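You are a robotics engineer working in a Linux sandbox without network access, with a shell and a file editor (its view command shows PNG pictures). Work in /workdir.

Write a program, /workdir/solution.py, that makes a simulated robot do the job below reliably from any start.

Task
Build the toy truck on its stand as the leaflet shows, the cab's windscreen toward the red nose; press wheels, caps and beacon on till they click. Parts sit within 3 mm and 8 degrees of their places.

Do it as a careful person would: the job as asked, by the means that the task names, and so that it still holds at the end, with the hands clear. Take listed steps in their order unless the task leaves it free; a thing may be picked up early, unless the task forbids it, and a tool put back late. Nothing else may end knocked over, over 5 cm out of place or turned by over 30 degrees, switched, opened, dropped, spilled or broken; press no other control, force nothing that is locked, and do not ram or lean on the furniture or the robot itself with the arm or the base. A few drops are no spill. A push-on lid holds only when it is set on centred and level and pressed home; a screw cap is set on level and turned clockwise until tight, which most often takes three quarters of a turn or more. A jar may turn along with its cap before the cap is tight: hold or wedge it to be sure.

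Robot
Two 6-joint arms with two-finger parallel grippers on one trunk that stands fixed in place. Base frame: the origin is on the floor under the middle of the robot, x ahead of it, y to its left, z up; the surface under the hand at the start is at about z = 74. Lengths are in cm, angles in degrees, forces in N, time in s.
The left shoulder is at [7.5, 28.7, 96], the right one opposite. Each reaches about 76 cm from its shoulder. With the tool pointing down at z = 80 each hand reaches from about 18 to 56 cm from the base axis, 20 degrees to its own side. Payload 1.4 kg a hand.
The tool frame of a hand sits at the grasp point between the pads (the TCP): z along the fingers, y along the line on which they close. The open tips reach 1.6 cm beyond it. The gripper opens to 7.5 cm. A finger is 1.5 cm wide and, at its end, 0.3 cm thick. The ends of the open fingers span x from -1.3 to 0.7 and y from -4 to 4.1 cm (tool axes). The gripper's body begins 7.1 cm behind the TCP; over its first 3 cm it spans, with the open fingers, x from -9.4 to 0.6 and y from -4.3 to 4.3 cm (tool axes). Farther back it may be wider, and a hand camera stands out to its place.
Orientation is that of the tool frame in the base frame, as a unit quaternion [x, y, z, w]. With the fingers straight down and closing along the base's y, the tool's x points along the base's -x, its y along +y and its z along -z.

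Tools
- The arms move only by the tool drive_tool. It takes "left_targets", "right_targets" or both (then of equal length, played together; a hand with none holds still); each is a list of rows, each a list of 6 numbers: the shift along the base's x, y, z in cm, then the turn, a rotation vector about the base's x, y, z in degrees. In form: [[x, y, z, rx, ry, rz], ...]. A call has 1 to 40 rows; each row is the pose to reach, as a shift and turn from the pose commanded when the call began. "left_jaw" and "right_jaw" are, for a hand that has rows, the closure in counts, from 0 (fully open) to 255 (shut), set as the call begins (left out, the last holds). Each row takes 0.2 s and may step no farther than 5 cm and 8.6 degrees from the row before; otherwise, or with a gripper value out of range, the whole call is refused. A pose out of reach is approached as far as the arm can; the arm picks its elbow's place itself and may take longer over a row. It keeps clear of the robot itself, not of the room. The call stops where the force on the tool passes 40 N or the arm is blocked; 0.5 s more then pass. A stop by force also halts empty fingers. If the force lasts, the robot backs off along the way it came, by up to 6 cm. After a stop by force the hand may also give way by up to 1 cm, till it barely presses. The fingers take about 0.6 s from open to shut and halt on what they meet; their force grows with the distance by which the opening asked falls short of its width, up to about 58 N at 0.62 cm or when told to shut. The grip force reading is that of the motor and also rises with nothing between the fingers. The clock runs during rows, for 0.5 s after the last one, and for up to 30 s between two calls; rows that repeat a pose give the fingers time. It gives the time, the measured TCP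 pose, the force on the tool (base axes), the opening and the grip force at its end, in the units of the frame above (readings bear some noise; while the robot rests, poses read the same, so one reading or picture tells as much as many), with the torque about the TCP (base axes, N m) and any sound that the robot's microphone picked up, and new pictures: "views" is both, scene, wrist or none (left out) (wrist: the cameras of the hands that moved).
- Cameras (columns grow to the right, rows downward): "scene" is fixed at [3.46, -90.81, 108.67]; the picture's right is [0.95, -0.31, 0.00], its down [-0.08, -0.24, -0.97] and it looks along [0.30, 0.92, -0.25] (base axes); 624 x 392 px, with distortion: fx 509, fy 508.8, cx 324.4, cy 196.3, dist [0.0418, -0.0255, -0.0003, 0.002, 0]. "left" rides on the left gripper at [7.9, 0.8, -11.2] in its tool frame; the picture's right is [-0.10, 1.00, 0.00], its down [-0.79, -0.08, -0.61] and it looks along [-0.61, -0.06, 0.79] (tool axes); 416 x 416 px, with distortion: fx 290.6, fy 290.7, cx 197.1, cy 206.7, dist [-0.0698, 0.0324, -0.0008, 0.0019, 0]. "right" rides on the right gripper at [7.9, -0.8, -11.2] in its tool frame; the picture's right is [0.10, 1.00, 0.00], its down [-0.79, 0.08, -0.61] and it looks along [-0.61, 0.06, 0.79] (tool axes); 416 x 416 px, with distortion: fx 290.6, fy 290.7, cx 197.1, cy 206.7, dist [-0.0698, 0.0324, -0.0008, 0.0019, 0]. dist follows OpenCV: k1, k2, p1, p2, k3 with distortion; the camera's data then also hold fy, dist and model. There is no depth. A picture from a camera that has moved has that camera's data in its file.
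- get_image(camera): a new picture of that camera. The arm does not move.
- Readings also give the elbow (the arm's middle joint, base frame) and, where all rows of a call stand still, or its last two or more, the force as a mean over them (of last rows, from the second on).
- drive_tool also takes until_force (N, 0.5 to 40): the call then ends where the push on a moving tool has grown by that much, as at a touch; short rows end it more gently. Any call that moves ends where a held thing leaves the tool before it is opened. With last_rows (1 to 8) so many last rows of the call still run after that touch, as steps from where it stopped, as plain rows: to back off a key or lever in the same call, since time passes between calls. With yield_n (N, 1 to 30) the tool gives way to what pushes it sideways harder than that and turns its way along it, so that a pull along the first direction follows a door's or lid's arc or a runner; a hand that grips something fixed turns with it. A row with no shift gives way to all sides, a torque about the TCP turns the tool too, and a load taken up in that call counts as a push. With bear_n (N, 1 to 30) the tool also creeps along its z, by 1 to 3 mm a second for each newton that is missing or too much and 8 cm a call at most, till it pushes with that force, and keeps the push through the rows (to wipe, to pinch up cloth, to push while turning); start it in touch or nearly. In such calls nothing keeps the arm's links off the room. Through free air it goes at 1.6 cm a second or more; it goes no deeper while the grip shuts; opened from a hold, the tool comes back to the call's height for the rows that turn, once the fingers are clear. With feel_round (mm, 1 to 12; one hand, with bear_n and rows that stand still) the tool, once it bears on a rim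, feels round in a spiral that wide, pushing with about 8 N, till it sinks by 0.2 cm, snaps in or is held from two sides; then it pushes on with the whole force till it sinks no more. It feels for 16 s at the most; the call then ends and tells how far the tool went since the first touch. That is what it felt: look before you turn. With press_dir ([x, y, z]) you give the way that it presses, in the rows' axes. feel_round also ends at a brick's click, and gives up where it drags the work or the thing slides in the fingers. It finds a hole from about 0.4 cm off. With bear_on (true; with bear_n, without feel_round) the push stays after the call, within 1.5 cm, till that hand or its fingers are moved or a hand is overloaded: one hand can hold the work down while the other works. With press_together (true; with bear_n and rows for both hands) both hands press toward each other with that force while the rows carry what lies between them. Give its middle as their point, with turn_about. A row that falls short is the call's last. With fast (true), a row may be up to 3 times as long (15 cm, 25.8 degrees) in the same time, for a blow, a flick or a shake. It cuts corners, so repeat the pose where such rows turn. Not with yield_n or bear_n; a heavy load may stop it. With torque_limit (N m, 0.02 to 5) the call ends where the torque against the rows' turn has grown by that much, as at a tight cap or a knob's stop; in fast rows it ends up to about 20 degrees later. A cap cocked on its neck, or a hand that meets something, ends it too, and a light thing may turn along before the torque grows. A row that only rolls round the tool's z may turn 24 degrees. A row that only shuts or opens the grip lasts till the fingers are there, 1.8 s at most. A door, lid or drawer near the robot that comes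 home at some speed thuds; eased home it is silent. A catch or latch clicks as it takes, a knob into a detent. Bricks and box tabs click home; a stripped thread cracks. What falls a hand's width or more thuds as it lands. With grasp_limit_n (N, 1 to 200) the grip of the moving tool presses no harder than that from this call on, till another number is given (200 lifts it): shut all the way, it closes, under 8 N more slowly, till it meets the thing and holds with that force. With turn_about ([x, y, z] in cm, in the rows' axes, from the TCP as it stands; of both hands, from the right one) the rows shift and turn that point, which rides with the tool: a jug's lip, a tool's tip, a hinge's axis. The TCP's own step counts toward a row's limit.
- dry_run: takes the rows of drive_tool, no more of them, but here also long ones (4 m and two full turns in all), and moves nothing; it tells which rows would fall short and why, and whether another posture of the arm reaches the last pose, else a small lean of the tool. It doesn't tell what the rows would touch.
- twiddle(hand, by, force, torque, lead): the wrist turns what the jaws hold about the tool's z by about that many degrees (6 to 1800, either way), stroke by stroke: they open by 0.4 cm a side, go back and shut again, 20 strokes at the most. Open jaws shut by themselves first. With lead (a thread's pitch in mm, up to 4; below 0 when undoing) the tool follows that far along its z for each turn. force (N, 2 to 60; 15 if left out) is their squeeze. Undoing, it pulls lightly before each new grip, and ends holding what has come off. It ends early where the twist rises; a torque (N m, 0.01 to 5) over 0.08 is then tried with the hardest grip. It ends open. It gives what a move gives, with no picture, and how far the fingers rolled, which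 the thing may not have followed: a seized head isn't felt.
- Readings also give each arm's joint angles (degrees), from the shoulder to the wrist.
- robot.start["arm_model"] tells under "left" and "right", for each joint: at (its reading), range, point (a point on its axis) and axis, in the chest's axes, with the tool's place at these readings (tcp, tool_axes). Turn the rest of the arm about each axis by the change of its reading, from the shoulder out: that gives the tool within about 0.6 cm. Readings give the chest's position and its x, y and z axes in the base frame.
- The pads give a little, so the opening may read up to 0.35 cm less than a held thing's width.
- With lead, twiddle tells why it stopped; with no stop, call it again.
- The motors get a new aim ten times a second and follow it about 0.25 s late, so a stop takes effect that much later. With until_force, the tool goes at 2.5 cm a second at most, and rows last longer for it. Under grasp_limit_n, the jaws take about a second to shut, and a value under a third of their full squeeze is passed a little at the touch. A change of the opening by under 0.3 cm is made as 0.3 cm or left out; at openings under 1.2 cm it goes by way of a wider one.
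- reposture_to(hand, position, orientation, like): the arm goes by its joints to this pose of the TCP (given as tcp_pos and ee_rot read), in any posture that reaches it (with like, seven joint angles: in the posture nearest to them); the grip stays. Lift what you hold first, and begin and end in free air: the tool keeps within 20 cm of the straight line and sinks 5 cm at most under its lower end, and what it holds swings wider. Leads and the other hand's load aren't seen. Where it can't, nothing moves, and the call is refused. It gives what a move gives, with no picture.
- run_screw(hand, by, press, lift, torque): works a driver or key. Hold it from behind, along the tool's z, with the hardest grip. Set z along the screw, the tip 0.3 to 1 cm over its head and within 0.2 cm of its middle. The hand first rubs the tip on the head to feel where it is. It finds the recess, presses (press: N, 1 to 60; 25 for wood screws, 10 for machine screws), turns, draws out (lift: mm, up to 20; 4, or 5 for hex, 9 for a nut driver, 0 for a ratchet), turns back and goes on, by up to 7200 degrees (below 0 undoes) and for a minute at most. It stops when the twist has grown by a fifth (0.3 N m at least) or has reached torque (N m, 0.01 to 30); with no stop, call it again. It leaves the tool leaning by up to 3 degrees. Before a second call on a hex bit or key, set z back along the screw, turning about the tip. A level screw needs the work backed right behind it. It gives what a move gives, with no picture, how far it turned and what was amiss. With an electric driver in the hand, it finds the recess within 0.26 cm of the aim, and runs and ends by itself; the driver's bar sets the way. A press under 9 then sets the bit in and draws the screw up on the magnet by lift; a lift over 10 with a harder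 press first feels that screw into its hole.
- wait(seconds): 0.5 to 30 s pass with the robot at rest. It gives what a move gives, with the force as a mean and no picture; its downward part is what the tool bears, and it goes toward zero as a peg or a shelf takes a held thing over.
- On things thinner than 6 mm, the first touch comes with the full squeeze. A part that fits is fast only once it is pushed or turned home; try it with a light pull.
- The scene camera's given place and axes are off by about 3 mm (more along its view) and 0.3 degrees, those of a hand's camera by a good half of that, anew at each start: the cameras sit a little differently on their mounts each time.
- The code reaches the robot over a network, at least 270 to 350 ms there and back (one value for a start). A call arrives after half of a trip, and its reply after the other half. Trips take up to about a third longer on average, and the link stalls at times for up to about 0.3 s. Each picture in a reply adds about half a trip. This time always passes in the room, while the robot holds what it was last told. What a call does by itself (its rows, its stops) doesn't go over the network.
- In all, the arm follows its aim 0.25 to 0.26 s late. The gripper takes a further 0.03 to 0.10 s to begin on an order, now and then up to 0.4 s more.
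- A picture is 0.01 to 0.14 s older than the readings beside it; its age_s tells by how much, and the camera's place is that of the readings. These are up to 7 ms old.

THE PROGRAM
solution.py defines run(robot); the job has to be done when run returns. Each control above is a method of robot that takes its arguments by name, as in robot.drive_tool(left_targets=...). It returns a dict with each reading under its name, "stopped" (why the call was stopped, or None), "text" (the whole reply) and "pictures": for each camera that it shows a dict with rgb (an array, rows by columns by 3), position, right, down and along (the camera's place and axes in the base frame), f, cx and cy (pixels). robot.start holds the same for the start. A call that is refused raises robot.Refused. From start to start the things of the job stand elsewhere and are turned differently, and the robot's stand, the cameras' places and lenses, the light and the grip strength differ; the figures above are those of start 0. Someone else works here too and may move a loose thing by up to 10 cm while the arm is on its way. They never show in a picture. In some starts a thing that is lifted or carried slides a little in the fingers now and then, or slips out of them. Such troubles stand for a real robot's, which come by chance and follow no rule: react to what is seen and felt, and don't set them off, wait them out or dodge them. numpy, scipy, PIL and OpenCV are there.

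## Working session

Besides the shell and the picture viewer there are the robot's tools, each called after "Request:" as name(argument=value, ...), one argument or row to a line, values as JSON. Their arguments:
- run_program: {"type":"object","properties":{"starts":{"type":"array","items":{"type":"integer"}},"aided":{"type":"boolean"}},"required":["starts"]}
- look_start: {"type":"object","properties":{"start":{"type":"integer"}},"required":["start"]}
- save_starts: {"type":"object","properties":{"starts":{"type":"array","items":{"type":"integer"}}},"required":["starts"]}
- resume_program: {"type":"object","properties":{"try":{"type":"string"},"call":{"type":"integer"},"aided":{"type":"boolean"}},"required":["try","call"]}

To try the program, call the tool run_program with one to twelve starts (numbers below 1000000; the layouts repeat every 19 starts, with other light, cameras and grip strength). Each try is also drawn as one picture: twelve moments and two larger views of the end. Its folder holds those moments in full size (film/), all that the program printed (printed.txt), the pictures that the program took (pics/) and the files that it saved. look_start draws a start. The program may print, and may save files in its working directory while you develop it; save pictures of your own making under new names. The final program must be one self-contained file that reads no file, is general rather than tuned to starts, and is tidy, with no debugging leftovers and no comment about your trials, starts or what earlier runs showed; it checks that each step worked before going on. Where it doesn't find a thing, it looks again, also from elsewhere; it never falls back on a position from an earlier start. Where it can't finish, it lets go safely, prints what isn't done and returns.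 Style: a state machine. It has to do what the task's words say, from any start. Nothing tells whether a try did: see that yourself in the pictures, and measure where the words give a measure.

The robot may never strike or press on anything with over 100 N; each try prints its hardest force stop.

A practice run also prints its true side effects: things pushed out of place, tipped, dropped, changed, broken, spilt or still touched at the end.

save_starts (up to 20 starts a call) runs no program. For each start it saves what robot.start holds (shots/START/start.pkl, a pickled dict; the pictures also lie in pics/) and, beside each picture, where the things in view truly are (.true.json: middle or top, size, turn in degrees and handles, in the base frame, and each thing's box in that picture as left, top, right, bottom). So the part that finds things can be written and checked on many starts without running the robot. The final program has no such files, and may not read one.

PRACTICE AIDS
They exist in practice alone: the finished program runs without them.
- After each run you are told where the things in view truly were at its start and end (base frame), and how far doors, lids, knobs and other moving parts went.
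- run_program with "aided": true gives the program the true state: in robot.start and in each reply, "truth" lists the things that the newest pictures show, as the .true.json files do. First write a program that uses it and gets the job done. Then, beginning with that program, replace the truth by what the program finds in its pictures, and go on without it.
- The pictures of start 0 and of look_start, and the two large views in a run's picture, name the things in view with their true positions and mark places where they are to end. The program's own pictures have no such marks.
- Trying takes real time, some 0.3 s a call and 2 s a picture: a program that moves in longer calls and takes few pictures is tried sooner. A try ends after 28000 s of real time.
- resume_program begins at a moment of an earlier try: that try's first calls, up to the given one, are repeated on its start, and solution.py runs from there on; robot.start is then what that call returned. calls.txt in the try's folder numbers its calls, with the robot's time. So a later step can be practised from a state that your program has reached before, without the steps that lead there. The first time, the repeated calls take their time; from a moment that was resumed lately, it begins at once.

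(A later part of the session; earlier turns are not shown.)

Request:
run_program(
  starts=[0,1,2,3,4,5,6,7,8,9],
  aided=true,
)

```text
start 0: the program ran to its end; ended at 92 s after 29 calls; force stops 0; side effects: none; picture: runs/016_start0/film.png
truly, at the start (base frame, cm): drive motor middle [36.8, 27.0, 76.7], turned -163.0 degrees; drive motor middle [45.0, 12.2, 76.7], turned 100.0 degrees; drive motor middle [55.2, 33.3, 75.6], turned 73.0 degrees; drive motor middle [50.2, 14.5, 76.7], turned -85.0 degrees; spacer middle [21.6, -25.3, 74.6], turned 93.0 degrees; spacer middle [23.7, -21.1, 76.2], turned 123.0 degrees; spacer middle [41.7, -39.2, 75.1], turned 164.0 degrees; spacer middle [42.7, -28.6, 76.2], turned -95.0 degrees; truck deck middle [29.0, -3.5, 76.6], turned -91.0 degrees; truck cab middle [48.2, -35.5, 77.3], turned 166.0 degrees; battery pack middle [31.9, -18.9, 75.9], turned 12.0 degrees; bottle cap wheel middle [26.7, 21.5, 75.9], turned -105.0 degrees; bottle cap wheel middle [24.2, 11.0, 75.9], turned 102.0 degrees; bottle cap wheel middle [36.5, 34.7, 74.8], turned -60.0 degrees; bottle cap wheel middle [35.8, 16.0, 75.9], turned -90.0 degrees; post cap middle [55.7, -9.7, 74.9], turned 34.0 degrees
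truly, at the end (base frame, cm): drive motor middle [36.8, 27.0, 76.7], turned -163.0 degrees; drive motor middle [45.0, 12.2, 76.7], turned 100.0 degrees; drive motor middle [55.2, 33.3, 75.6], turned 73.0 degrees; drive motor middle [50.2, 14.5, 76.7], turned -85.0 degrees; spacer middle [21.6, -25.3, 74.6], turned 93.0 degrees; spacer middle [23.7, -21.1, 76.2], turned 123.0 degrees; spacer middle [41.7, -39.2, 75.1], turned 164.0 degrees; spacer middle [42.7, -28.6, 76.2], turned -95.0 degrees; truck deck middle [29.0, -3.5, 76.6], turned -91.0 degrees; truck cab middle [48.2, -35.5, 77.3], turned 166.0 degrees; battery pack middle [31.9, -18.9, 75.9], turned 12.0 degrees; bottle cap wheel middle [26.7, 21.5, 75.9], turned -105.0 degrees; bottle cap wheel middle [24.2, 11.0, 75.9], turned 102.0 degrees; bottle cap wheel middle [36.5, 34.7, 74.8], turned -60.0 degrees; bottle cap wheel middle [35.8, 16.0, 75.9], turned -90.0 degrees; post cap middle [55.7, -9.7, 74.9], turned 34.0 degrees
count mot3 whe2 bea0 cap3 leaflet True
calls 29 real 83 cpu 13

start 1: the program ran to its end; ended at 959 s after 348 calls; force stops 0; side effects: none; picture: runs/016_start1/film.png
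truly, at the start (base frame, cm): drive motor middle [60.1, 17.6, 75.6], turned 81.0 degrees; drive motor middle [32.1, 23.6, 75.1], turned 180.0 degrees; drive motor middle [50.2, 22.8, 75.6], turned 157.0 degrees; drive motor middle [46.7, 2.0, 76.7], turned 19.0 degrees; spacer middle [34.4, -29.2, 76.2], turned -18.0 degrees; spacer middle [27.2, -14.7, 74.6], turned -96.0 degrees; spacer middle [36.4, -49.8, 75.1], turned -151.0 degrees; spacer middle [44.4, -49.8, 75.1], turned -138.0 degrees; truck deck middle [34.0, -13.5, 76.6], turned -91.0 degrees; truck cab middle [28.8, -31.9, 77.3], turned 14.0 degrees; battery pack middle [54.8, -30.8, 75.9], turned -90.0 degrees; bottle cap wheel middle [30.5, 15.8, 75.9], turned -144.0 degrees; bottle cap wheel middle [29.2, 8.0, 75.9], turned -18.0 degrees; bottle cap wheel middle [40.0, 18.4, 75.9], turned 14.0 degrees; bottle cap wheel middle [39.3, 7.9, 75.9], turned -15.0 degrees; post cap middle [54.1, -35.5, 75.8], turned 173.0 degrees
truly, at the end (base frame, cm): drive motor middle [51.4, -17.6, 78.2], turned 91.0 degrees; drive motor middle [51.2, -9.3, 78.2], turned -89.0 degrees; drive motor middle [44.8, -17.7, 78.2], turned 91.0 degrees; drive motor middle [44.7, -9.4, 78.2], turned -89.0 degrees; spacer middle [34.4, -29.2, 76.2], turned -18.0 degrees; spacer middle [27.2, -14.7, 74.6], turned -96.0 degrees; spacer middle [36.4, -49.8, 75.1], turned -151.0 degrees; spacer middle [44.4, -49.8, 75.1], turned -138.0 degrees; truck deck middle [34.0, -13.5, 76.6], turned -91.0 degrees; truck cab middle [28.8, -31.9, 77.3], turned 14.0 degrees; battery pack middle [54.8, -30.8, 75.9], turned -90.0 degrees; bottle cap wheel middle [30.5, 15.8, 75.9], turned -144.0 degrees; bottle cap wheel middle [43.1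, -7.4, 78.2], turned 91.0 degrees; bottle cap wheel middle [43.2, -19.8, 78.2], turned -89.0 degrees; bottle cap wheel middle [52.9, -19.7, 78.2], turned 91.0 degrees; post cap middle [54.1, -35.5, 75.8], turned 173.0 degrees
Setback: the left hand was held up on its way.
Setback: the motor does not go in.
Setback: the left hand was held up on its way.
Setback: the left hand was held up on its way.
Setback: the left hand was held up on its way.
Setback: the left hand was held up on its way.
Setback: the left hand was held up on its way.
Setback: the left hand was held up on its way.
Setback: the left hand was held up on its way.
Setback: the left hand was held up on its way.
Setback: the left hand was held up on its way.
Setback: the left hand was held up on its way.
Setback: the left hand was held up on its way.
Setback: the left hand was held up on its way.
Not done: 2 of 4, wheel.
Not done: 4 of 4, spacer.
Not done: 1 of 1, deck.
Not done: 4 of 4, cap.
Not done: 1 of 1, battery.
Not done: 1 of 1, cab.
Not done: 1 of 1, beacon.
Setback: the left hand was held up on its way.
Not done: 2 of 4, wheel.
Not done: 4 of 4, spacer.
Not done: 1 of 1, deck.
Not done: 4 of 4, cap.
Not done: 1 of 1, battery.
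Not done: 1 of 1, cab.
Not done: 1 of 1, beacon.
Setback: the left hand was held up on its way.
Not done: 2 of 4, wheel.
Not done: 4 of 4, spacer.
Not done: 1 of 1, deck.
Not done: 4 of 4, cap.
Not done: 1 of 1, battery.
Not done: 1 of 1, cab.
Not done: 1 of 1, beacon.
Setback: the left hand was held up on its way.
calls 348 real 883 cpu 113

start 2: the program ran to its end; ended at 96 s after 29 calls; force stops 0; side effects: none; picture: runs/016_start2/film.png
truly, at the start (base frame, cm): drive motor middle [40.5, 22.4, 76.7], turned -156.0 degrees; drive motor middle [38.9, 9.5, 76.7], turned -94.0 degrees; drive motor middle [49.5, 22.6, 76.4], turned -17.0 degrees; drive motor middle [45.5, 7.1, 76.7], turned 49.0 degrees; spacer middle [24.8, -29.3, 76.2], turned 28.0 degrees; spacer middle [20.4, -34.1, 76.2], turned -113.0 degrees; spacer middle [39.2, -42.3, 76.2], turned -151.0 degrees; truck deck middle [24.0, -8.5, 76.6], turned -91.0 degrees; truck cab middle [32.6, -28.9, 77.3], turned -172.0 degrees; battery pack middle [44.0, -32.0, 75.9], turned -84.0 degrees; bottle cap wheel middle [23.9, 28.3, 74.8], turned -140.0 degrees; bottle cap wheel middle [22.3, 6.4, 75.9], turned -166.0 degrees; bottle cap wheel middle [34.0, 28.9, 74.8], turned -85.0 degrees; bottle cap wheel middle [30.8, 11.0, 75.9], turned -90.0 degrees; post cap middle [21.9, -21.7, 75.8], turned -155.0 degrees; post cap middle [39.1, -25.8, 75.8], turned 131.0 degrees
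truly, at the end (base frame, cm): drive motor middle [40.5, 22.4, 76.7], turned -156.0 degrees; drive motor middle [38.9, 9.5, 76.7], turned -94.0 degrees; drive motor middle [49.5, 22.6, 76.4], turned -17.0 degrees; drive motor middle [45.5, 7.1, 76.7], turned 49.0 degrees; spacer middle [24.8, -29.3, 76.2], turned 28.0 degrees; spacer middle [20.4, -34.1, 76.2], turned -113.0 degrees; spacer middle [39.2, -42.3, 76.2], turned -151.0 degrees; truck deck middle [24.0, -8.5, 76.6], turned -91.0 degrees; truck cab middle [32.6, -28.9, 77.3], turned -172.0 degrees; battery pack middle [44.0, -32.0, 75.9], turned -84.0 degrees; bottle cap wheel middle [34.0, 28.9, 74.8], turned -85.0 degrees; bottle cap wheel middle [30.8, 11.0, 75.9], turned -90.0 degrees; post cap middle [21.9, -21.7, 75.8], turned -155.0 degrees; post cap middle [39.1, -25.8, 75.8], turned 131.0 degrees; post cap middle [39.3, -38.4, 75.8], turned 145.0 degrees; post cap middle [25.0, -47.2, 74.7], turned 89.0 degrees
count mot3 whe3 cab0 spa5 cap3 leaflet True
calls 29 real 86 cpu 12

start 3: the program ran to its end; ended at 92 s after 29 calls; force stops 0; side effects: none; picture: runs/016_start3/film.png
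truly, at the start (base frame, cm): drive motor middle [46.8, 33.3, 76.7], turned 156.0 degrees; drive motor middle [45.2, 17.8, 76.7], turned -173.0 degrees; drive motor middle [41.0, 39.1, 75.6], turned 28.0 degrees; drive motor middle [29.1, 20.9, 76.7], turned -98.0 degrees; spacer middle [44.9, -23.4, 76.2], turned -4.0 degrees; spacer middle [43.7, -19.7, 76.2], turned -149.0 degrees; spacer middle [33.0, -34.2, 75.1], turned 130.0 degrees; spacer middle [25.7, -29.5, 76.2], turned -63.0 degrees; truck deck middle [24.0, 1.5, 76.6], turned -91.0 degrees; truck cab middle [33.0, -19.7, 77.3], turned 115.0 degrees; battery pack middle [47.9, -11.1, 75.9], turned -66.0 degrees; bottle cap wheel middle [24.2, 38.6, 74.8], turned 0.0 degrees; bottle cap wheel middle [22.4, 16.2, 75.9], turned 75.0 degrees; bottle cap wheel middle [31.1, 34.4, 75.9], turned -70.0 degrees; bottle cap wheel middle [21.1, 31.4, 75.9], turned -26.0 degrees; post cap middle [36.0, -14.0, 75.8], turned 86.0 degrees
truly, at the end (base frame, cm): drive motor middle [46.8, 33.3, 76.7], turned 156.0 degrees; drive motor middle [45.2, 17.8, 76.7], turned -173.0 degrees; drive motor middle [41.0, 39.1, 75.6], turned 28.0 degrees; drive motor middle [29.1, 20.9, 76.7], turned -98.0 degrees; spacer middle [44.9, -23.4, 76.2], turned -4.0 degrees; spacer middle [43.7, -19.7, 76.2], turned -149.0 degrees; spacer middle [33.0, -34.2, 75.1], turned 130.0 degrees; spacer middle [25.7, -29.5, 76.2], turned -63.0 degrees; truck deck middle [24.0, 1.5, 76.6], turned -91.0 degrees; truck cab middle [33.0, -19.7, 77.3], turned 115.0 degrees; battery pack middle [47.9, -11.1, 75.9], turned -66.0 degrees; bottle cap wheel middle [24.2, 38.6, 74.8], turned 0.0 degrees; bottle cap wheel middle [22.4, 16.2,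 75.9], turned 75.0 degrees; bottle cap wheel middle [31.1, 34.4, 75.9], turned -70.0 degrees; bottle cap wheel middle [21.1, 31.4, 75.9], turned -26.0 degrees; post cap middle [36.0, -14.0, 75.8], turned 86.0 degrees
count mot3 whe3 cab0 spa5 cap5 leaflet True
calls 29 real 88 cpu 13

start 4: the program ran to its end; ended at 96 s after 29 calls; force stops 0; side effects: none; picture: runs/016_start4/film.png
truly, at the start (base frame, cm): drive motor middle [38.0, 28.0, 75.6], turned -156.0 degrees; drive motor middle [45.2, 6.1, 76.7], turned 92.0 degrees; drive motor middle [49.1, 19.9, 76.7], turned 117.0 degrees; drive motor middle [50.3, 9.3, 76.7], turned -118.0 degrees; spacer middle [24.4, -23.9, 76.2], turned -177.0 degrees; spacer middle [47.7, -40.2, 76.2], turned -101.0 degrees; spacer middle [27.3, -44.4, 75.1], turned -34.0 degrees; spacer middle [27.7, -34.8, 76.2], turned -86.0 degrees; truck deck middle [29.0, -8.5, 76.6], turned -91.0 degrees; truck cab middle [49.6, -24.8, 77.3], turned 150.0 degrees; battery pack middle [49.0, -32.0, 75.9], turned -84.0 degrees; bottle cap wheel middle [28.0, 20.0, 75.9], turned -90.0 degrees; bottle cap wheel middle [24.5, 28.0, 74.8], turned 38.0 degrees; bottle cap wheel middle [34.4, 19.3, 75.9], turned -57.0 degrees; bottle cap wheel middle [38.0, 10.0, 75.9], turned 28.0 degrees; post cap middle [22.2, -31.3, 74.6], turned -90.0 degrees
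truly, at the end (base frame, cm): drive motor middle [38.0, 28.0, 75.6], turned -156.0 degrees; drive motor middle [45.2, 6.1, 76.7], turned 92.0 degrees; drive motor middle [49.1, 19.9, 76.7], turned 117.0 degrees; drive motor middle [50.3, 9.3, 76.7], turned -118.0 degrees; spacer middle [24.4, -23.9, 76.2], turned -177.0 degrees; spacer middle [47.7, -40.2, 76.2], turned -101.0 degrees; spacer middle [27.3, -44.4, 75.1], turned -34.0 degrees; spacer middle [27.7, -34.8, 76.2], turned -86.0 degrees; truck deck middle [29.0, -8.5, 76.6], turned -91.0 degrees; truck cab middle [49.6, -24.8, 77.3], turned 150.0 degrees; battery pack middle [49.0, -32.0, 75.9], turned -84.0 degrees; bottle cap wheel middle [28.0, 20.0, 75.9], turned -90.0 degrees; bottle cap wheel middle [24.5, 28.0, 74.8], turned 38.0 degrees; bottle cap wheel middle [34.4, 19.3, 75.9], turned -57.0 degrees; bottle cap wheel middle [38.0, 10.0, 75.9], turned 28.0 degrees; post cap middle [22.2, -31.3, 74.6], turned -90.0 degrees
count mot3 leaflet True
calls 29 real 93 cpu 13

start 5: the program ran to its end; ended at 102 s after 29 calls; force stops 0; side effects: none; picture: runs/016_start5/film.png
truly, at the start (base frame, cm): drive motor middle [49.8, 39.8, 75.6], turned -157.0 degrees; drive motor middle [46.6, 16.1, 76.7], turned -176.0 degrees; drive motor middle [40.2, 32.9, 76.7], turned -107.0 degrees; drive motor middle [60.3, 19.3, 76.7], turned 64.0 degrees; spacer middle [38.0, 13.9, 76.2], turned -69.0 degrees; spacer middle [35.6, -11.5, 76.2], turned 48.0 degrees; spacer middle [34.2, -29.1, 76.2], turned -142.0 degrees; spacer middle [38.8, -32.3, 76.2], turned 31.0 degrees; truck deck middle [39.0, 1.5, 76.6], turned -91.0 degrees; truck cab middle [51.7, -18.6, 77.3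], turned -174.0 degrees; battery pack middle [44.9, -19.2, 75.9], turned 36.0 degrees; bottle cap wheel middle [33.0, 32.8, 75.7], turned 123.0 degrees; bottle cap wheel middle [35.1, 23.4, 75.9], turned -72.0 degrees; bottle cap wheel middle [49.6, 30.2, 75.9], turned -7.0 degrees; bottle cap wheel middle [45.8, 21.0, 75.9], turned -90.0 degrees; post cap middle [35.4, -19.6, 75.8], turned -67.0 degrees
truly, at the end (base frame, cm): drive motor middle [49.8, 39.8, 75.6], turned -157.0 degrees; drive motor middle [46.6, 16.1, 76.7], turned -176.0 degrees; drive motor middle [40.2, 32.9, 76.7], turned -107.0 degrees; drive motor middle [60.3, 19.3, 76.7], turned 64.0 degrees; spacer middle [38.0, 13.9, 76.2], turned -69.0 degrees; spacer middle [35.6, -11.5, 76.2], turned 48.0 degrees; spacer middle [34.2, -29.1, 76.2], turned -142.0 degrees; spacer middle [38.8, -32.3, 76.2], turned 31.0 degrees; truck deck middle [39.0, 1.5, 76.6], turned -91.0 degrees; truck cab middle [51.7, -18.6, 77.3], turned -174.0 degrees; battery pack middle [44.9, -19.2, 75.9], turned 36.0 degrees; bottle cap wheel middle [33.0, 32.8, 75.7], turned 123.0 degrees; bottle cap wheel middle [35.1, 23.4, 75.9], turned -72.0 degrees; bottle cap wheel middle [49.6, 30.2, 75.9], turned -7.0 degrees; bottle cap wheel middle [45.8, 21.0, 75.9], turned -90.0 degrees; post cap middle [35.4, -19.6, 75.8], turned -67.0 degrees
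count cap3 bat0 leaflet True
calls 29 real 93 cpu 13

start 6: the program ran to its end; ended at 102 s after 29 calls; force stops 0; side effects: none; picture: runs/016_start6/film.png
truly, at the start (base frame, cm): drive motor middle [63.1, 34.0, 76.7], turned -5.0 degrees; drive motor middle [57.8, 27.6, 76.7], turned 163.0 degrees; drive motor middle [60.5, 42.6, 76.2], turned 88.0 degrees; drive motor middle [37.5, 25.9, 76.7], turned 143.0 degrees; spacer middle [56.0, -11.4, 76.2], turned -157.0 degrees; spacer middle [34.7, -12.5, 76.2], turned 102.0 degrees; spacer middle [47.6, -27.3, 76.2], turned 14.0 degrees; spacer middle [40.2, -26.5, 76.2], turned -155.0 degrees; truck deck middle [39.0, 6.5, 76.6], turned -91.0 degrees; truck cab middle [48.8, -12.2, 77.3], turned -178.0 degrees; battery pack middle [59.0, -17.0, 75.9], turned -84.0 degrees; bottle cap wheel middle [37.3, 36.5, 75.9], turned 12.0 degrees; bottle cap wheel middle [38.4, 42.6, 74.8], turned 174.0 degrees; bottle cap wheel middle [47.3, 39.8, 75.9], turned -134.0 degrees; bottle cap wheel middle [45.8, 26.0, 75.9], turned -90.0 degrees; post cap middle [31.4, -15.5, 74.7], turned -73.0 degrees
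truly, at the end (base frame, cm): drive motor middle [63.1, 34.0, 76.7], turned -5.0 degrees; drive motor middle [57.8, 27.6, 76.7], turned 163.0 degrees; drive motor middle [60.5, 42.6, 76.2], turned 88.0 degrees; drive motor middle [37.5, 25.9, 76.7], turned 143.0 degrees; spacer middle [56.0, -11.4, 76.2], turned -157.0 degrees; spacer middle [34.7, -12.5, 76.2], turned 102.0 degrees; spacer middle [47.6, -27.3, 76.2], turned 14.0 degrees; spacer middle [40.2, -26.5, 76.2], turned -155.0 degrees; truck deck middle [39.0, 6.5, 76.6], turned -91.0 degrees; truck cab middle [48.8, -12.2, 77.3], turned -178.0 degrees; battery pack middle [59.0, -17.0, 75.9], turned -84.0 degrees; bottle cap wheel middle [37.3, 36.5, 75.9], turned 12.0 degrees; bottle cap wheel middle [38.4, 42.6, 74.8], turned 174.0 degrees; bottle cap wheel middle [47.3, 39.8, 75.9], turned -134.0 degrees; bottle cap wheel middle [45.8, 26.0, 75.9], turned -90.0 degrees; post cap middle [31.4, -15.5, 74.7], turned -73.0 degrees
count  leaflet True
calls 29 real 91 cpu 13

start 7: the program ran to its end; ended at 91 s after 29 calls; force stops 0; side effects: none; picture: runs/016_start7/film.png
truly, at the start (base frame, cm): drive motor middle [44.8, 28.2, 76.7], turned -83.0 degrees; drive motor middle [37.5, 16.3, 76.7], turned -147.0 degrees; drive motor middle [26.3, 38.8, 75.6], turned 91.0 degrees; drive motor middle [45.2, 19.5, 76.7], turned -85.0 degrees; spacer middle [30.9, -15.2, 76.2], turned 141.0 degrees; spacer middle [32.1, -33.2, 75.1], turned -65.0 degrees; spacer middle [20.8, -33.9, 75.1], turned 102.0 degrees; truck deck middle [24.0, 1.5, 76.6], turned -91.0 degrees; truck cab middle [36.5, -16.5, 77.3], turned -174.0 degrees; battery pack middle [44.9, -16.2, 75.9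], turned -89.0 degrees; bottle cap wheel middle [18.7, 35.2, 75.9], turned 147.0 degrees; bottle cap wheel middle [20.8, 18.3, 75.9], turned -107.0 degrees; bottle cap wheel middle [38.3, 38.8, 74.8], turned -149.0 degrees; bottle cap wheel middle [38.6, 27.0, 75.9], turned -28.0 degrees; post cap middle [33.5, -21.5, 75.8], turned -132.0 degrees; post cap middle [40.6, -16.3, 75.8], turned 179.0 degrees
truly, at the end (base frame, cm): drive motor middle [44.8, 28.2, 76.7], turned -83.0 degrees; drive motor middle [37.5, 16.3, 76.7], turned -147.0 degrees; drive motor middle [26.3, 38.8, 75.6], turned 91.0 degrees; drive motor middle [45.2, 19.5, 76.7], turned -85.0 degrees; spacer middle [30.9, -15.2, 76.2], turned 141.0 degrees; spacer middle [32.1, -33.2, 75.1], turned -65.0 degrees; spacer middle [20.8, -33.9, 75.1], turned 102.0 degrees; truck deck middle [24.0, 1.5, 76.6], turned -91.0 degrees; truck cab middle [36.5, -16.5, 77.3], turned -174.0 degrees; battery pack middle [44.9, -16.2, 75.9], turned -89.0 degrees; bottle cap wheel middle [18.7, 35.2, 75.9], turned 147.0 degrees; bottle cap wheel middle [20.8, 18.3, 75.9], turned -107.0 degrees; bottle cap wheel middle [38.3, 38.8, 74.8], turned -149.0 degrees; bottle cap wheel middle [38.6, 27.0, 75.9], turned -28.0 degrees; post cap middle [33.5, -21.5, 75.8], turned -132.0 degrees; post cap middle [40.6, -16.3, 75.8], turned 179.0 degrees
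count whe3 cab0 spa3 cap3 leaflet True
calls 29 real 90 cpu 13

start 8: the program ran to its end; ended at 95 s after 29 calls; force stops 0; side effects: none; picture: runs/016_start8/film.png
truly, at the start (base frame, cm): drive motor middle [50.2, 34.7, 75.6], turned 13.0 degrees; drive motor middle [29.7, 15.4, 76.7], turned 148.0 degrees; drive motor middle [40.5, 26.0, 76.7], turned 78.0 degrees; drive motor middle [55.2, 14.5, 76.7], turned -85.0 degrees; spacer middle [54.0, -35.5, 76.2], turned 113.0 degrees; spacer middle [32.4, -19.8, 76.2], turned -67.0 degrees; spacer middle [38.2, -40.1, 75.1], turned 164.0 degrees; spacer middle [47.3, -26.8, 76.2], turned 53.0 degrees; truck deck middle [34.0, -3.5, 76.6], turned -91.0 degrees; truck cab middle [53.5, -20.1, 77.3], turned 89.0 degrees; battery pack middle [42.5, -22.8, 75.9], turned -104.0 degrees; bottle cap wheel middle [33.7, 31.3, 75.6], turned -45.0 degrees; bottle cap wheel middle [30.0, 22.2, 75.9], turned -78.0 degrees; bottle cap wheel middle [60.7, 30.7, 74.8], turned -169.0 degrees; bottle cap wheel middle [42.9, 15.7, 75.9], turned 4.0 degrees; post cap middle [36.3, -23.4, 75.8], turned 31.0 degrees
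truly, at the end (base frame, cm): drive motor middle [50.2, 34.7, 75.6], turned 13.0 degrees; drive motor middle [29.7, 15.4, 76.7], turned 148.0 degrees; drive motor middle [40.5, 26.0, 76.7], turned 78.0 degrees; drive motor middle [55.2, 14.5, 76.7], turned -85.0 degrees; spacer middle [54.0, -35.5, 76.2], turned 113.0 degrees; spacer middle [32.4, -19.8, 76.2], turned -67.0 degrees; spacer middle [38.2, -40.1, 75.1], turned 164.0 degrees; spacer middle [47.3, -26.8, 76.2], turned 53.0 degrees; truck deck middle [34.0, -3.5, 76.6], turned -91.0 degrees; truck cab middle [53.5, -20.1, 77.3], turned 89.0 degrees; battery pack middle [42.5, -22.8, 75.9], turned -104.0 degrees; bottle cap wheel middle [33.7, 31.3, 75.6], turned -45.0 degrees; bottle cap wheel middle [30.0, 22.2, 75.9], turned -78.0 degrees; bottle cap wheel middle [60.7, 30.7, 74.8], turned -169.0 degrees; bottle cap wheel middle [42.9, 15.7, 75.9], turned 4.0 degrees; post cap middle [36.3, -23.4, 75.8], turned 31.0 degrees
count mot3 whe3 leaflet True
calls 29 real 89 cpu 14

start 9: the program ran to its end; ended at 111 s after 31 calls; force stops 0; side effects: none; picture: runs/016_start9/film.png
truly, at the start (base frame, cm): drive motor middle [61.8, 45.1, 75.6], turned 111.0 degrees; drive motor middle [58.8, 24.5, 76.7], turned -94.0 degrees; drive motor middle [50.0, 43.5, 76.0], turned 135.0 degrees; drive motor middle [66.1, 28.2, 76.7], turned 9.0 degrees; spacer middle [58.8, -10.3, 76.2], turned 51.0 degrees; spacer middle [49.8, -12.3, 76.2], turned 60.0 degrees; spacer middle [52.0, -33.0, 75.1], turned 11.0 degrees; spacer middle [51.3, -27.1, 76.2], turned 30.0 degrees; truck deck middle [44.0, 6.5, 76.6], turned -91.0 degrees; truck cab middle [64.6, -21.4, 77.3], turned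 -67.0 degrees; battery pack middle [64.1, -11.1, 75.9], turned 157.0 degrees; bottle cap wheel middle [51.3, 27.2, 75.9], turned 180.0 degrees; bottle cap wheel middle [42.5, 27.7, 75.9], turned 38.0 degrees; bottle cap wheel middle [50.8, 35.0, 75.9], turned -90.0 degrees; bottle cap wheel middle [57.6, 32.8, 75.9], turned 112.0 degrees; post cap middle [54.1, -12.3, 75.8], turned 120.0 degrees
truly, at the end (base frame, cm): drive motor middle [61.8, 45.1, 75.6], turned 111.0 degrees; drive motor middle [58.8, 24.5, 76.7], turned -94.0 degrees; drive motor middle [50.0, 43.5, 76.0], turned 135.0 degrees; drive motor middle [66.1, 28.2, 76.7], turned 9.0 degrees; spacer middle [58.8, -10.3, 76.2], turned 51.0 degrees; spacer middle [49.8, -12.3, 76.2], turned 60.0 degrees; spacer middle [52.0, -33.0, 75.1], turned 11.0 degrees; spacer middle [51.3, -27.1, 76.2], turned 30.0 degrees; truck deck middle [44.0, 6.5, 76.6], turned -91.0 degrees; truck cab middle [64.6, -21.4, 77.3], turned -67.0 degrees; battery pack middle [64.1, -11.1, 75.9], turned 157.0 degrees; bottle cap wheel middle [51.3, 27.2, 75.9], turned 180.0 degrees; bottle cap wheel middle [42.5, 27.7, 75.9], turned 38.0 degrees; bottle cap wheel middle [50.8, 35.0, 75.9], turned -90.0 degrees; bottle cap wheel middle [57.6, 32.8, 75.9], turned 112.0 degrees; post cap middle [54.1, -12.3, 75.8], turned 120.0 degrees
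count whe3 leaflet True
calls 31 real 97 cpu 13
```

```bash
cd /workdir; ls; wc -l src/*.py; cat build.py; cat rec.py; cat e2.py e3.py
```

```text
ba.pkl
ba.py
build.py
c1.py
cal0.pkl
cams0.pkl
ck.py
dev.py
dry.py
e1.py
e2.py
e3.py
e4.py
ed.py
g1.py
geo.py
kin.py
m2.py
m3.py
mont.py
nn.sh
p.sh
pics
rec.py
replay.py
runs
sheet.py
shots
show.py
solution.py
src
src_bak1
src_bak2
start0
t1.py
t10.py
t11.py
t12.py
t13.py
t14.py
t15.py
t16.py
t17.py
t18.py
t19.py
t2.py
t20.py
t21.py
t22.py
t23.py
t24.py
t25.py
t26.py
t27.py
t28.py
t29.py
t3.py
t30.py
t31.py
t32.py
t33.py
t34.py
t35.py
t4.py
t5.py
t6.py
t7.py
t8.py
t9.py
tab.py
v
xlib.py
   109 src/a_geom.py
   151 src/b_shapes.py
   196 src/c_parts.py
   341 src/d_vision.py
    80 src/e_arm.py
   165 src/f_belief.py
   407 src/g_scene.py
   180 src/h_room.py
   203 src/i_hand.py
   368 src/j_plan.py
   411 src/k_job.py
  2611 total
import glob,sys
src=''.join(open(f).read() for f in sorted(glob.glob('/workdir/src/*.py')))
for extra in sys.argv[1:]: src+='\n\n'+open(extra).read()
open('/workdir/solution.py','w').write(src); compile(src,'solution.py','exec'); print(len(src.splitlines()),'lines')
import pickle, time, traceback, os, sys, types, re
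np.set_printoptions(precision=2,suppress=True,linewidth=220)
cv2.setNumThreads(1)
START=int(re.findall(r'start(\d+)',os.getcwd())[0]) if 'start' in os.getcwd() else -1
class Rec:
    def __init__(s,robot):
        s.robot=robot; s.start=robot.start; s.Refused=robot.Refused; s.log=[]; s.t0=time.time(); s.inside=0; s.n=0; s.keep('start',{},robot.start)
    def keep(s,n,kw,r):
        r=dict(r); r['pictures']={k:dict(p,rgb=cv2.imencode('.png',p['rgb'],[cv2.IMWRITE_PNG_COMPRESSION,1])[1]) for k,p in r.get('pictures',{}).items() if k!='scene'}
        s.last=r
        with open('log.pkl','ab') as f: pickle.dump((n,kw,r),f)
    def __getattr__(s,name):
        if name.startswith('__'): raise AttributeError(name)
        def call(**kw):
            if s.n>=s.limit or os.path.exists('/workdir/STOP'): raise RuntimeError('dev limit')
            t=time.time(); r=getattr(s.robot,name)(**kw); s.inside+=time.time()-t; s.n+=1; s.keep(name,kw,r)
            note('  #%d %s stop=%s'%(s.n,name,r.get('stopped'))) if r.get('stopped') else None
            return r
        return call
KINDS={k.name:k for k in [CHASSIS,STAND,MAT,LEAFLET]+LOOSE_KINDS}
class Pk(pickle.Pickler):
    def persistent_id(s,o):
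        if isinstance(o,Kind): return ('kind',o.name)
        if isinstance(o,Shape):
            for k in KINDS.values():
                if k.shape is o: return ('shape',k.name)
        if isinstance(o,Rec): return ('robot',0)
        if isinstance(o,(View,Patch,Edges)): return ('none',0)
        if isinstance(o,type) and globals().get(o.__name__) is o and o.__module__==Job.__module__: return ('class',o.__name__)
        if isinstance(o,dict) and 'pictures' in o: return ('dict',{k:v for k,v in o.items() if k!='pictures'})
class Up(pickle.Unpickler):
    def persistent_load(s,p):
        return {'kind':lambda:KINDS[p[1]],'shape':lambda:KINDS[p[1]].shape,'robot':lambda:s.robot,'none':lambda:None,'class':lambda:globals()[p[1]],'dict':lambda:p[1]}[p[0]]()
def note(*a):
    with open('notes.txt','a') as f: print(*a,file=f)
def checkpoint(job,robot,state):
    os.makedirs('ck',exist_ok=True)
    for l in job.scene.lenses.values(): l.__dict__.setdefault('x',0)
    maps={h:(l.__dict__.pop('maps'),l.__dict__.pop('inside')) for h,l in job.scene.lenses.items()}
    with open('ck/%d.pkl'%robot.n,'wb') as f: Pk(f).dump((job,state))
    for h,l in job.scene.lenses.items(): l.maps,l.inside=maps[h]
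    if not os.path.exists('ck/maps.pkl'): pickle.dump(maps,open('ck/maps.pkl','wb'))
def restore(folder,n,robot):
    u=Up(open('%s/ck/%d.pkl'%(folder,n),'rb')); u.robot=robot; job,state=u.load(); maps=pickle.load(open(folder+'/ck/maps.pkl','rb'))
    for h,l in job.scene.lenses.items(): l.maps,l.inside=maps[h]
    if robot: robot.n=n; open('first.txt','w').write(str(n))
    return job,state
def brief(v): return ' '.join('%s:%.0f,%.0f/%d/%.0f%s'%(str(k)[:3],100*x.quality,100*x.match,x.support,x.surprise,'' if x.taken else '!') for k,x in v.fits.items() if x.expected>8 and k.kind not in (MAT,LEAFLET))
ROBOT=[None]
_observe=Scene.observe
def _obs(self,hand,picture,*a):
    v=_observe(self,hand,picture,*a); n=ROBOT[0].n; note("  #%d %s %s%s"%(n,hand[0],"" if v.anchored else "NOGRID ",brief(v)))
    with open('seen.pkl','ab') as f: pickle.dump((n,hand,v.camera,self.lenses[hand].casts[-15:],self.frame(hand),self.openings[hand],[(t.kind.name,self.frame(t),t in v.fits and v.fits[t].taken) for t in self.things]),f)
    return v
Scene.observe=_obs
def extra(r): return ' | '.join(l for l in r['text'].split('\n') if not re.match(r'(left|right|chest|clock|head|stops so|taken)',l) or 'out of reach' in l)[:200]
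NAMES={'drive motor':'motor','bottle cap wheel':'wheel','spacer':'spacer','post cap':'cap','truck cab':'cab','battery pack':'battery','truck deck':'deck','beacon':'beacon'}
def true_err(job,t):
    tr=ROBOT[0].last.get('truth') or []; tr=tr.get('things',[]) if isinstance(tr,dict) else tr
    c=apply(job.scene.frame(t),t.shape.middle); d=[np.array(x['centre'])-c for x in tr if NAMES.get(x['name'])==t.kind.name]
    return min(d,key=np.linalg.norm) if d else None
def offs(job):
    seat=job.seat; F=job.scene.frame(job.thing); S=seat.pose()@job.spin; B=job.scene.frame(seat.base.thing)[:3,:3]
    tw=twist_between(S,F); r=job.hand.reading; h=job.hand.name
    ang=angle_between(F[:3,2],S[:3,2])/DEG if job.thing.kind.spun else B.T@tw[3:]/DEG
    return '#%d off %s ang %s F %s w %.2f %s'%(ROBOT[0].n,B.T@tw[:3],np.round(ang,1),(B.T@np.array(r[h+'_ft_force'])).round(0),r[h+'_grip_width'],extra(r))
STATES='survey choose search study plan pick put_down bring insert release check squeeze press recover finish'.split()
def wrap(name):
    f=getattr(Job,name)
    def g(self):
        if name not in ('choose','plan','release'): checkpoint(self,ROBOT[0],name)
        note('%s @%d %s %s'%(name,ROBOT[0].n,self.thing,self.hand))
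        if name=='release': note('  I in',offs(self))
        try: r=f(self)
        except Setback as e: note('  SETBACK @%d %s: %s'%(ROBOT[0].n,name,e)); raise
        if name=='plan' and self.move and r==self.pick:
            m=self.move; note('  move',self.thing,m.hand,'w',m.width,'cost %.1f'%m.cost,'z',(m.source@m.grasp)[:3,2],(m.target@m.grasp)[:3,2],'from',m.source[:3,3].round(1),'to',m.target[:3,3].round(1),'seat' if m.seat else 'rest')
        if name=='survey' and getattr(ROBOT[0],'survey_only',0): report(self); return None
        if name=='check': note('  I sits',self.thing,offs(self))
        return r
    g.__name__=name; setattr(Job,name,g)
def after(cls,name,fn):
    f=getattr(cls,name)
    def g(self,*a,**k):
        r=f(self,*a,**k); fn(self,r,*a); return r
    setattr(cls,name,g)
JOB=[None]
def report(job):
    checkpoint(job,ROBOT[0],'choose')
    print('count',' '.join('%s%d'%(k.name[:3],len(job.scene.of_kind(k))) for k in LOOSE_KINDS if len(job.scene.of_kind(k))!=k.count),'leaflet',bool(job.scene.leaflet))
after(Job,'line_up',lambda s,r,o:note('  I mouth',s.thing,offs(s)))
after(Hand,'advance',lambda s,r,*a:note('  I   adv',offs(JOB[0])) if s.load and JOB[0].seat and JOB[0].spin is not None else None)
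after(Hand,'push',lambda s,r,*a:note('  I push #%d'%ROBOT[0].n,r,a[2],s.tool[:3,3]-a[0][:3,3],extra(s.reading)))
after(Hand,'jaws',lambda s,r,*a:note('  I jaws #%d'%ROBOT[0].n,s.opening,extra(s.reading)) if a[0]==0 else None)
after(Scene,'relocate',lambda s,r,v,t,d:r and note('  relocate #%d'%ROBOT[0].n,t,brief(v)))
def start_job(robot,resume=None,limit=1500,prepare=None,survey_only=0):
    r=Rec(robot); r.survey_only=survey_only; ROBOT[0]=r; r.limit=limit
    for s in STATES: wrap(s)
    try:
        if resume: job,state=restore('/workdir/runs/'+resume[0],resume[1],r); state=resume[2] if len(resume)>2 else state
        else: job,state=Job(r),'find_chassis'
        JOB[0]=job
        if prepare: prepare(job)
        job.run(getattr(job,state))
    except Exception: print(traceback.format_exc()[-400:]); note(traceback.format_exc())
    print('calls',r.n,'real %.0f cpu %.0f'%(time.time()-r.t0,time.process_time()))
def run(robot): start_job(robot,limit=900)
def run(robot): start_job(robot,limit=900,survey_only=1)
```

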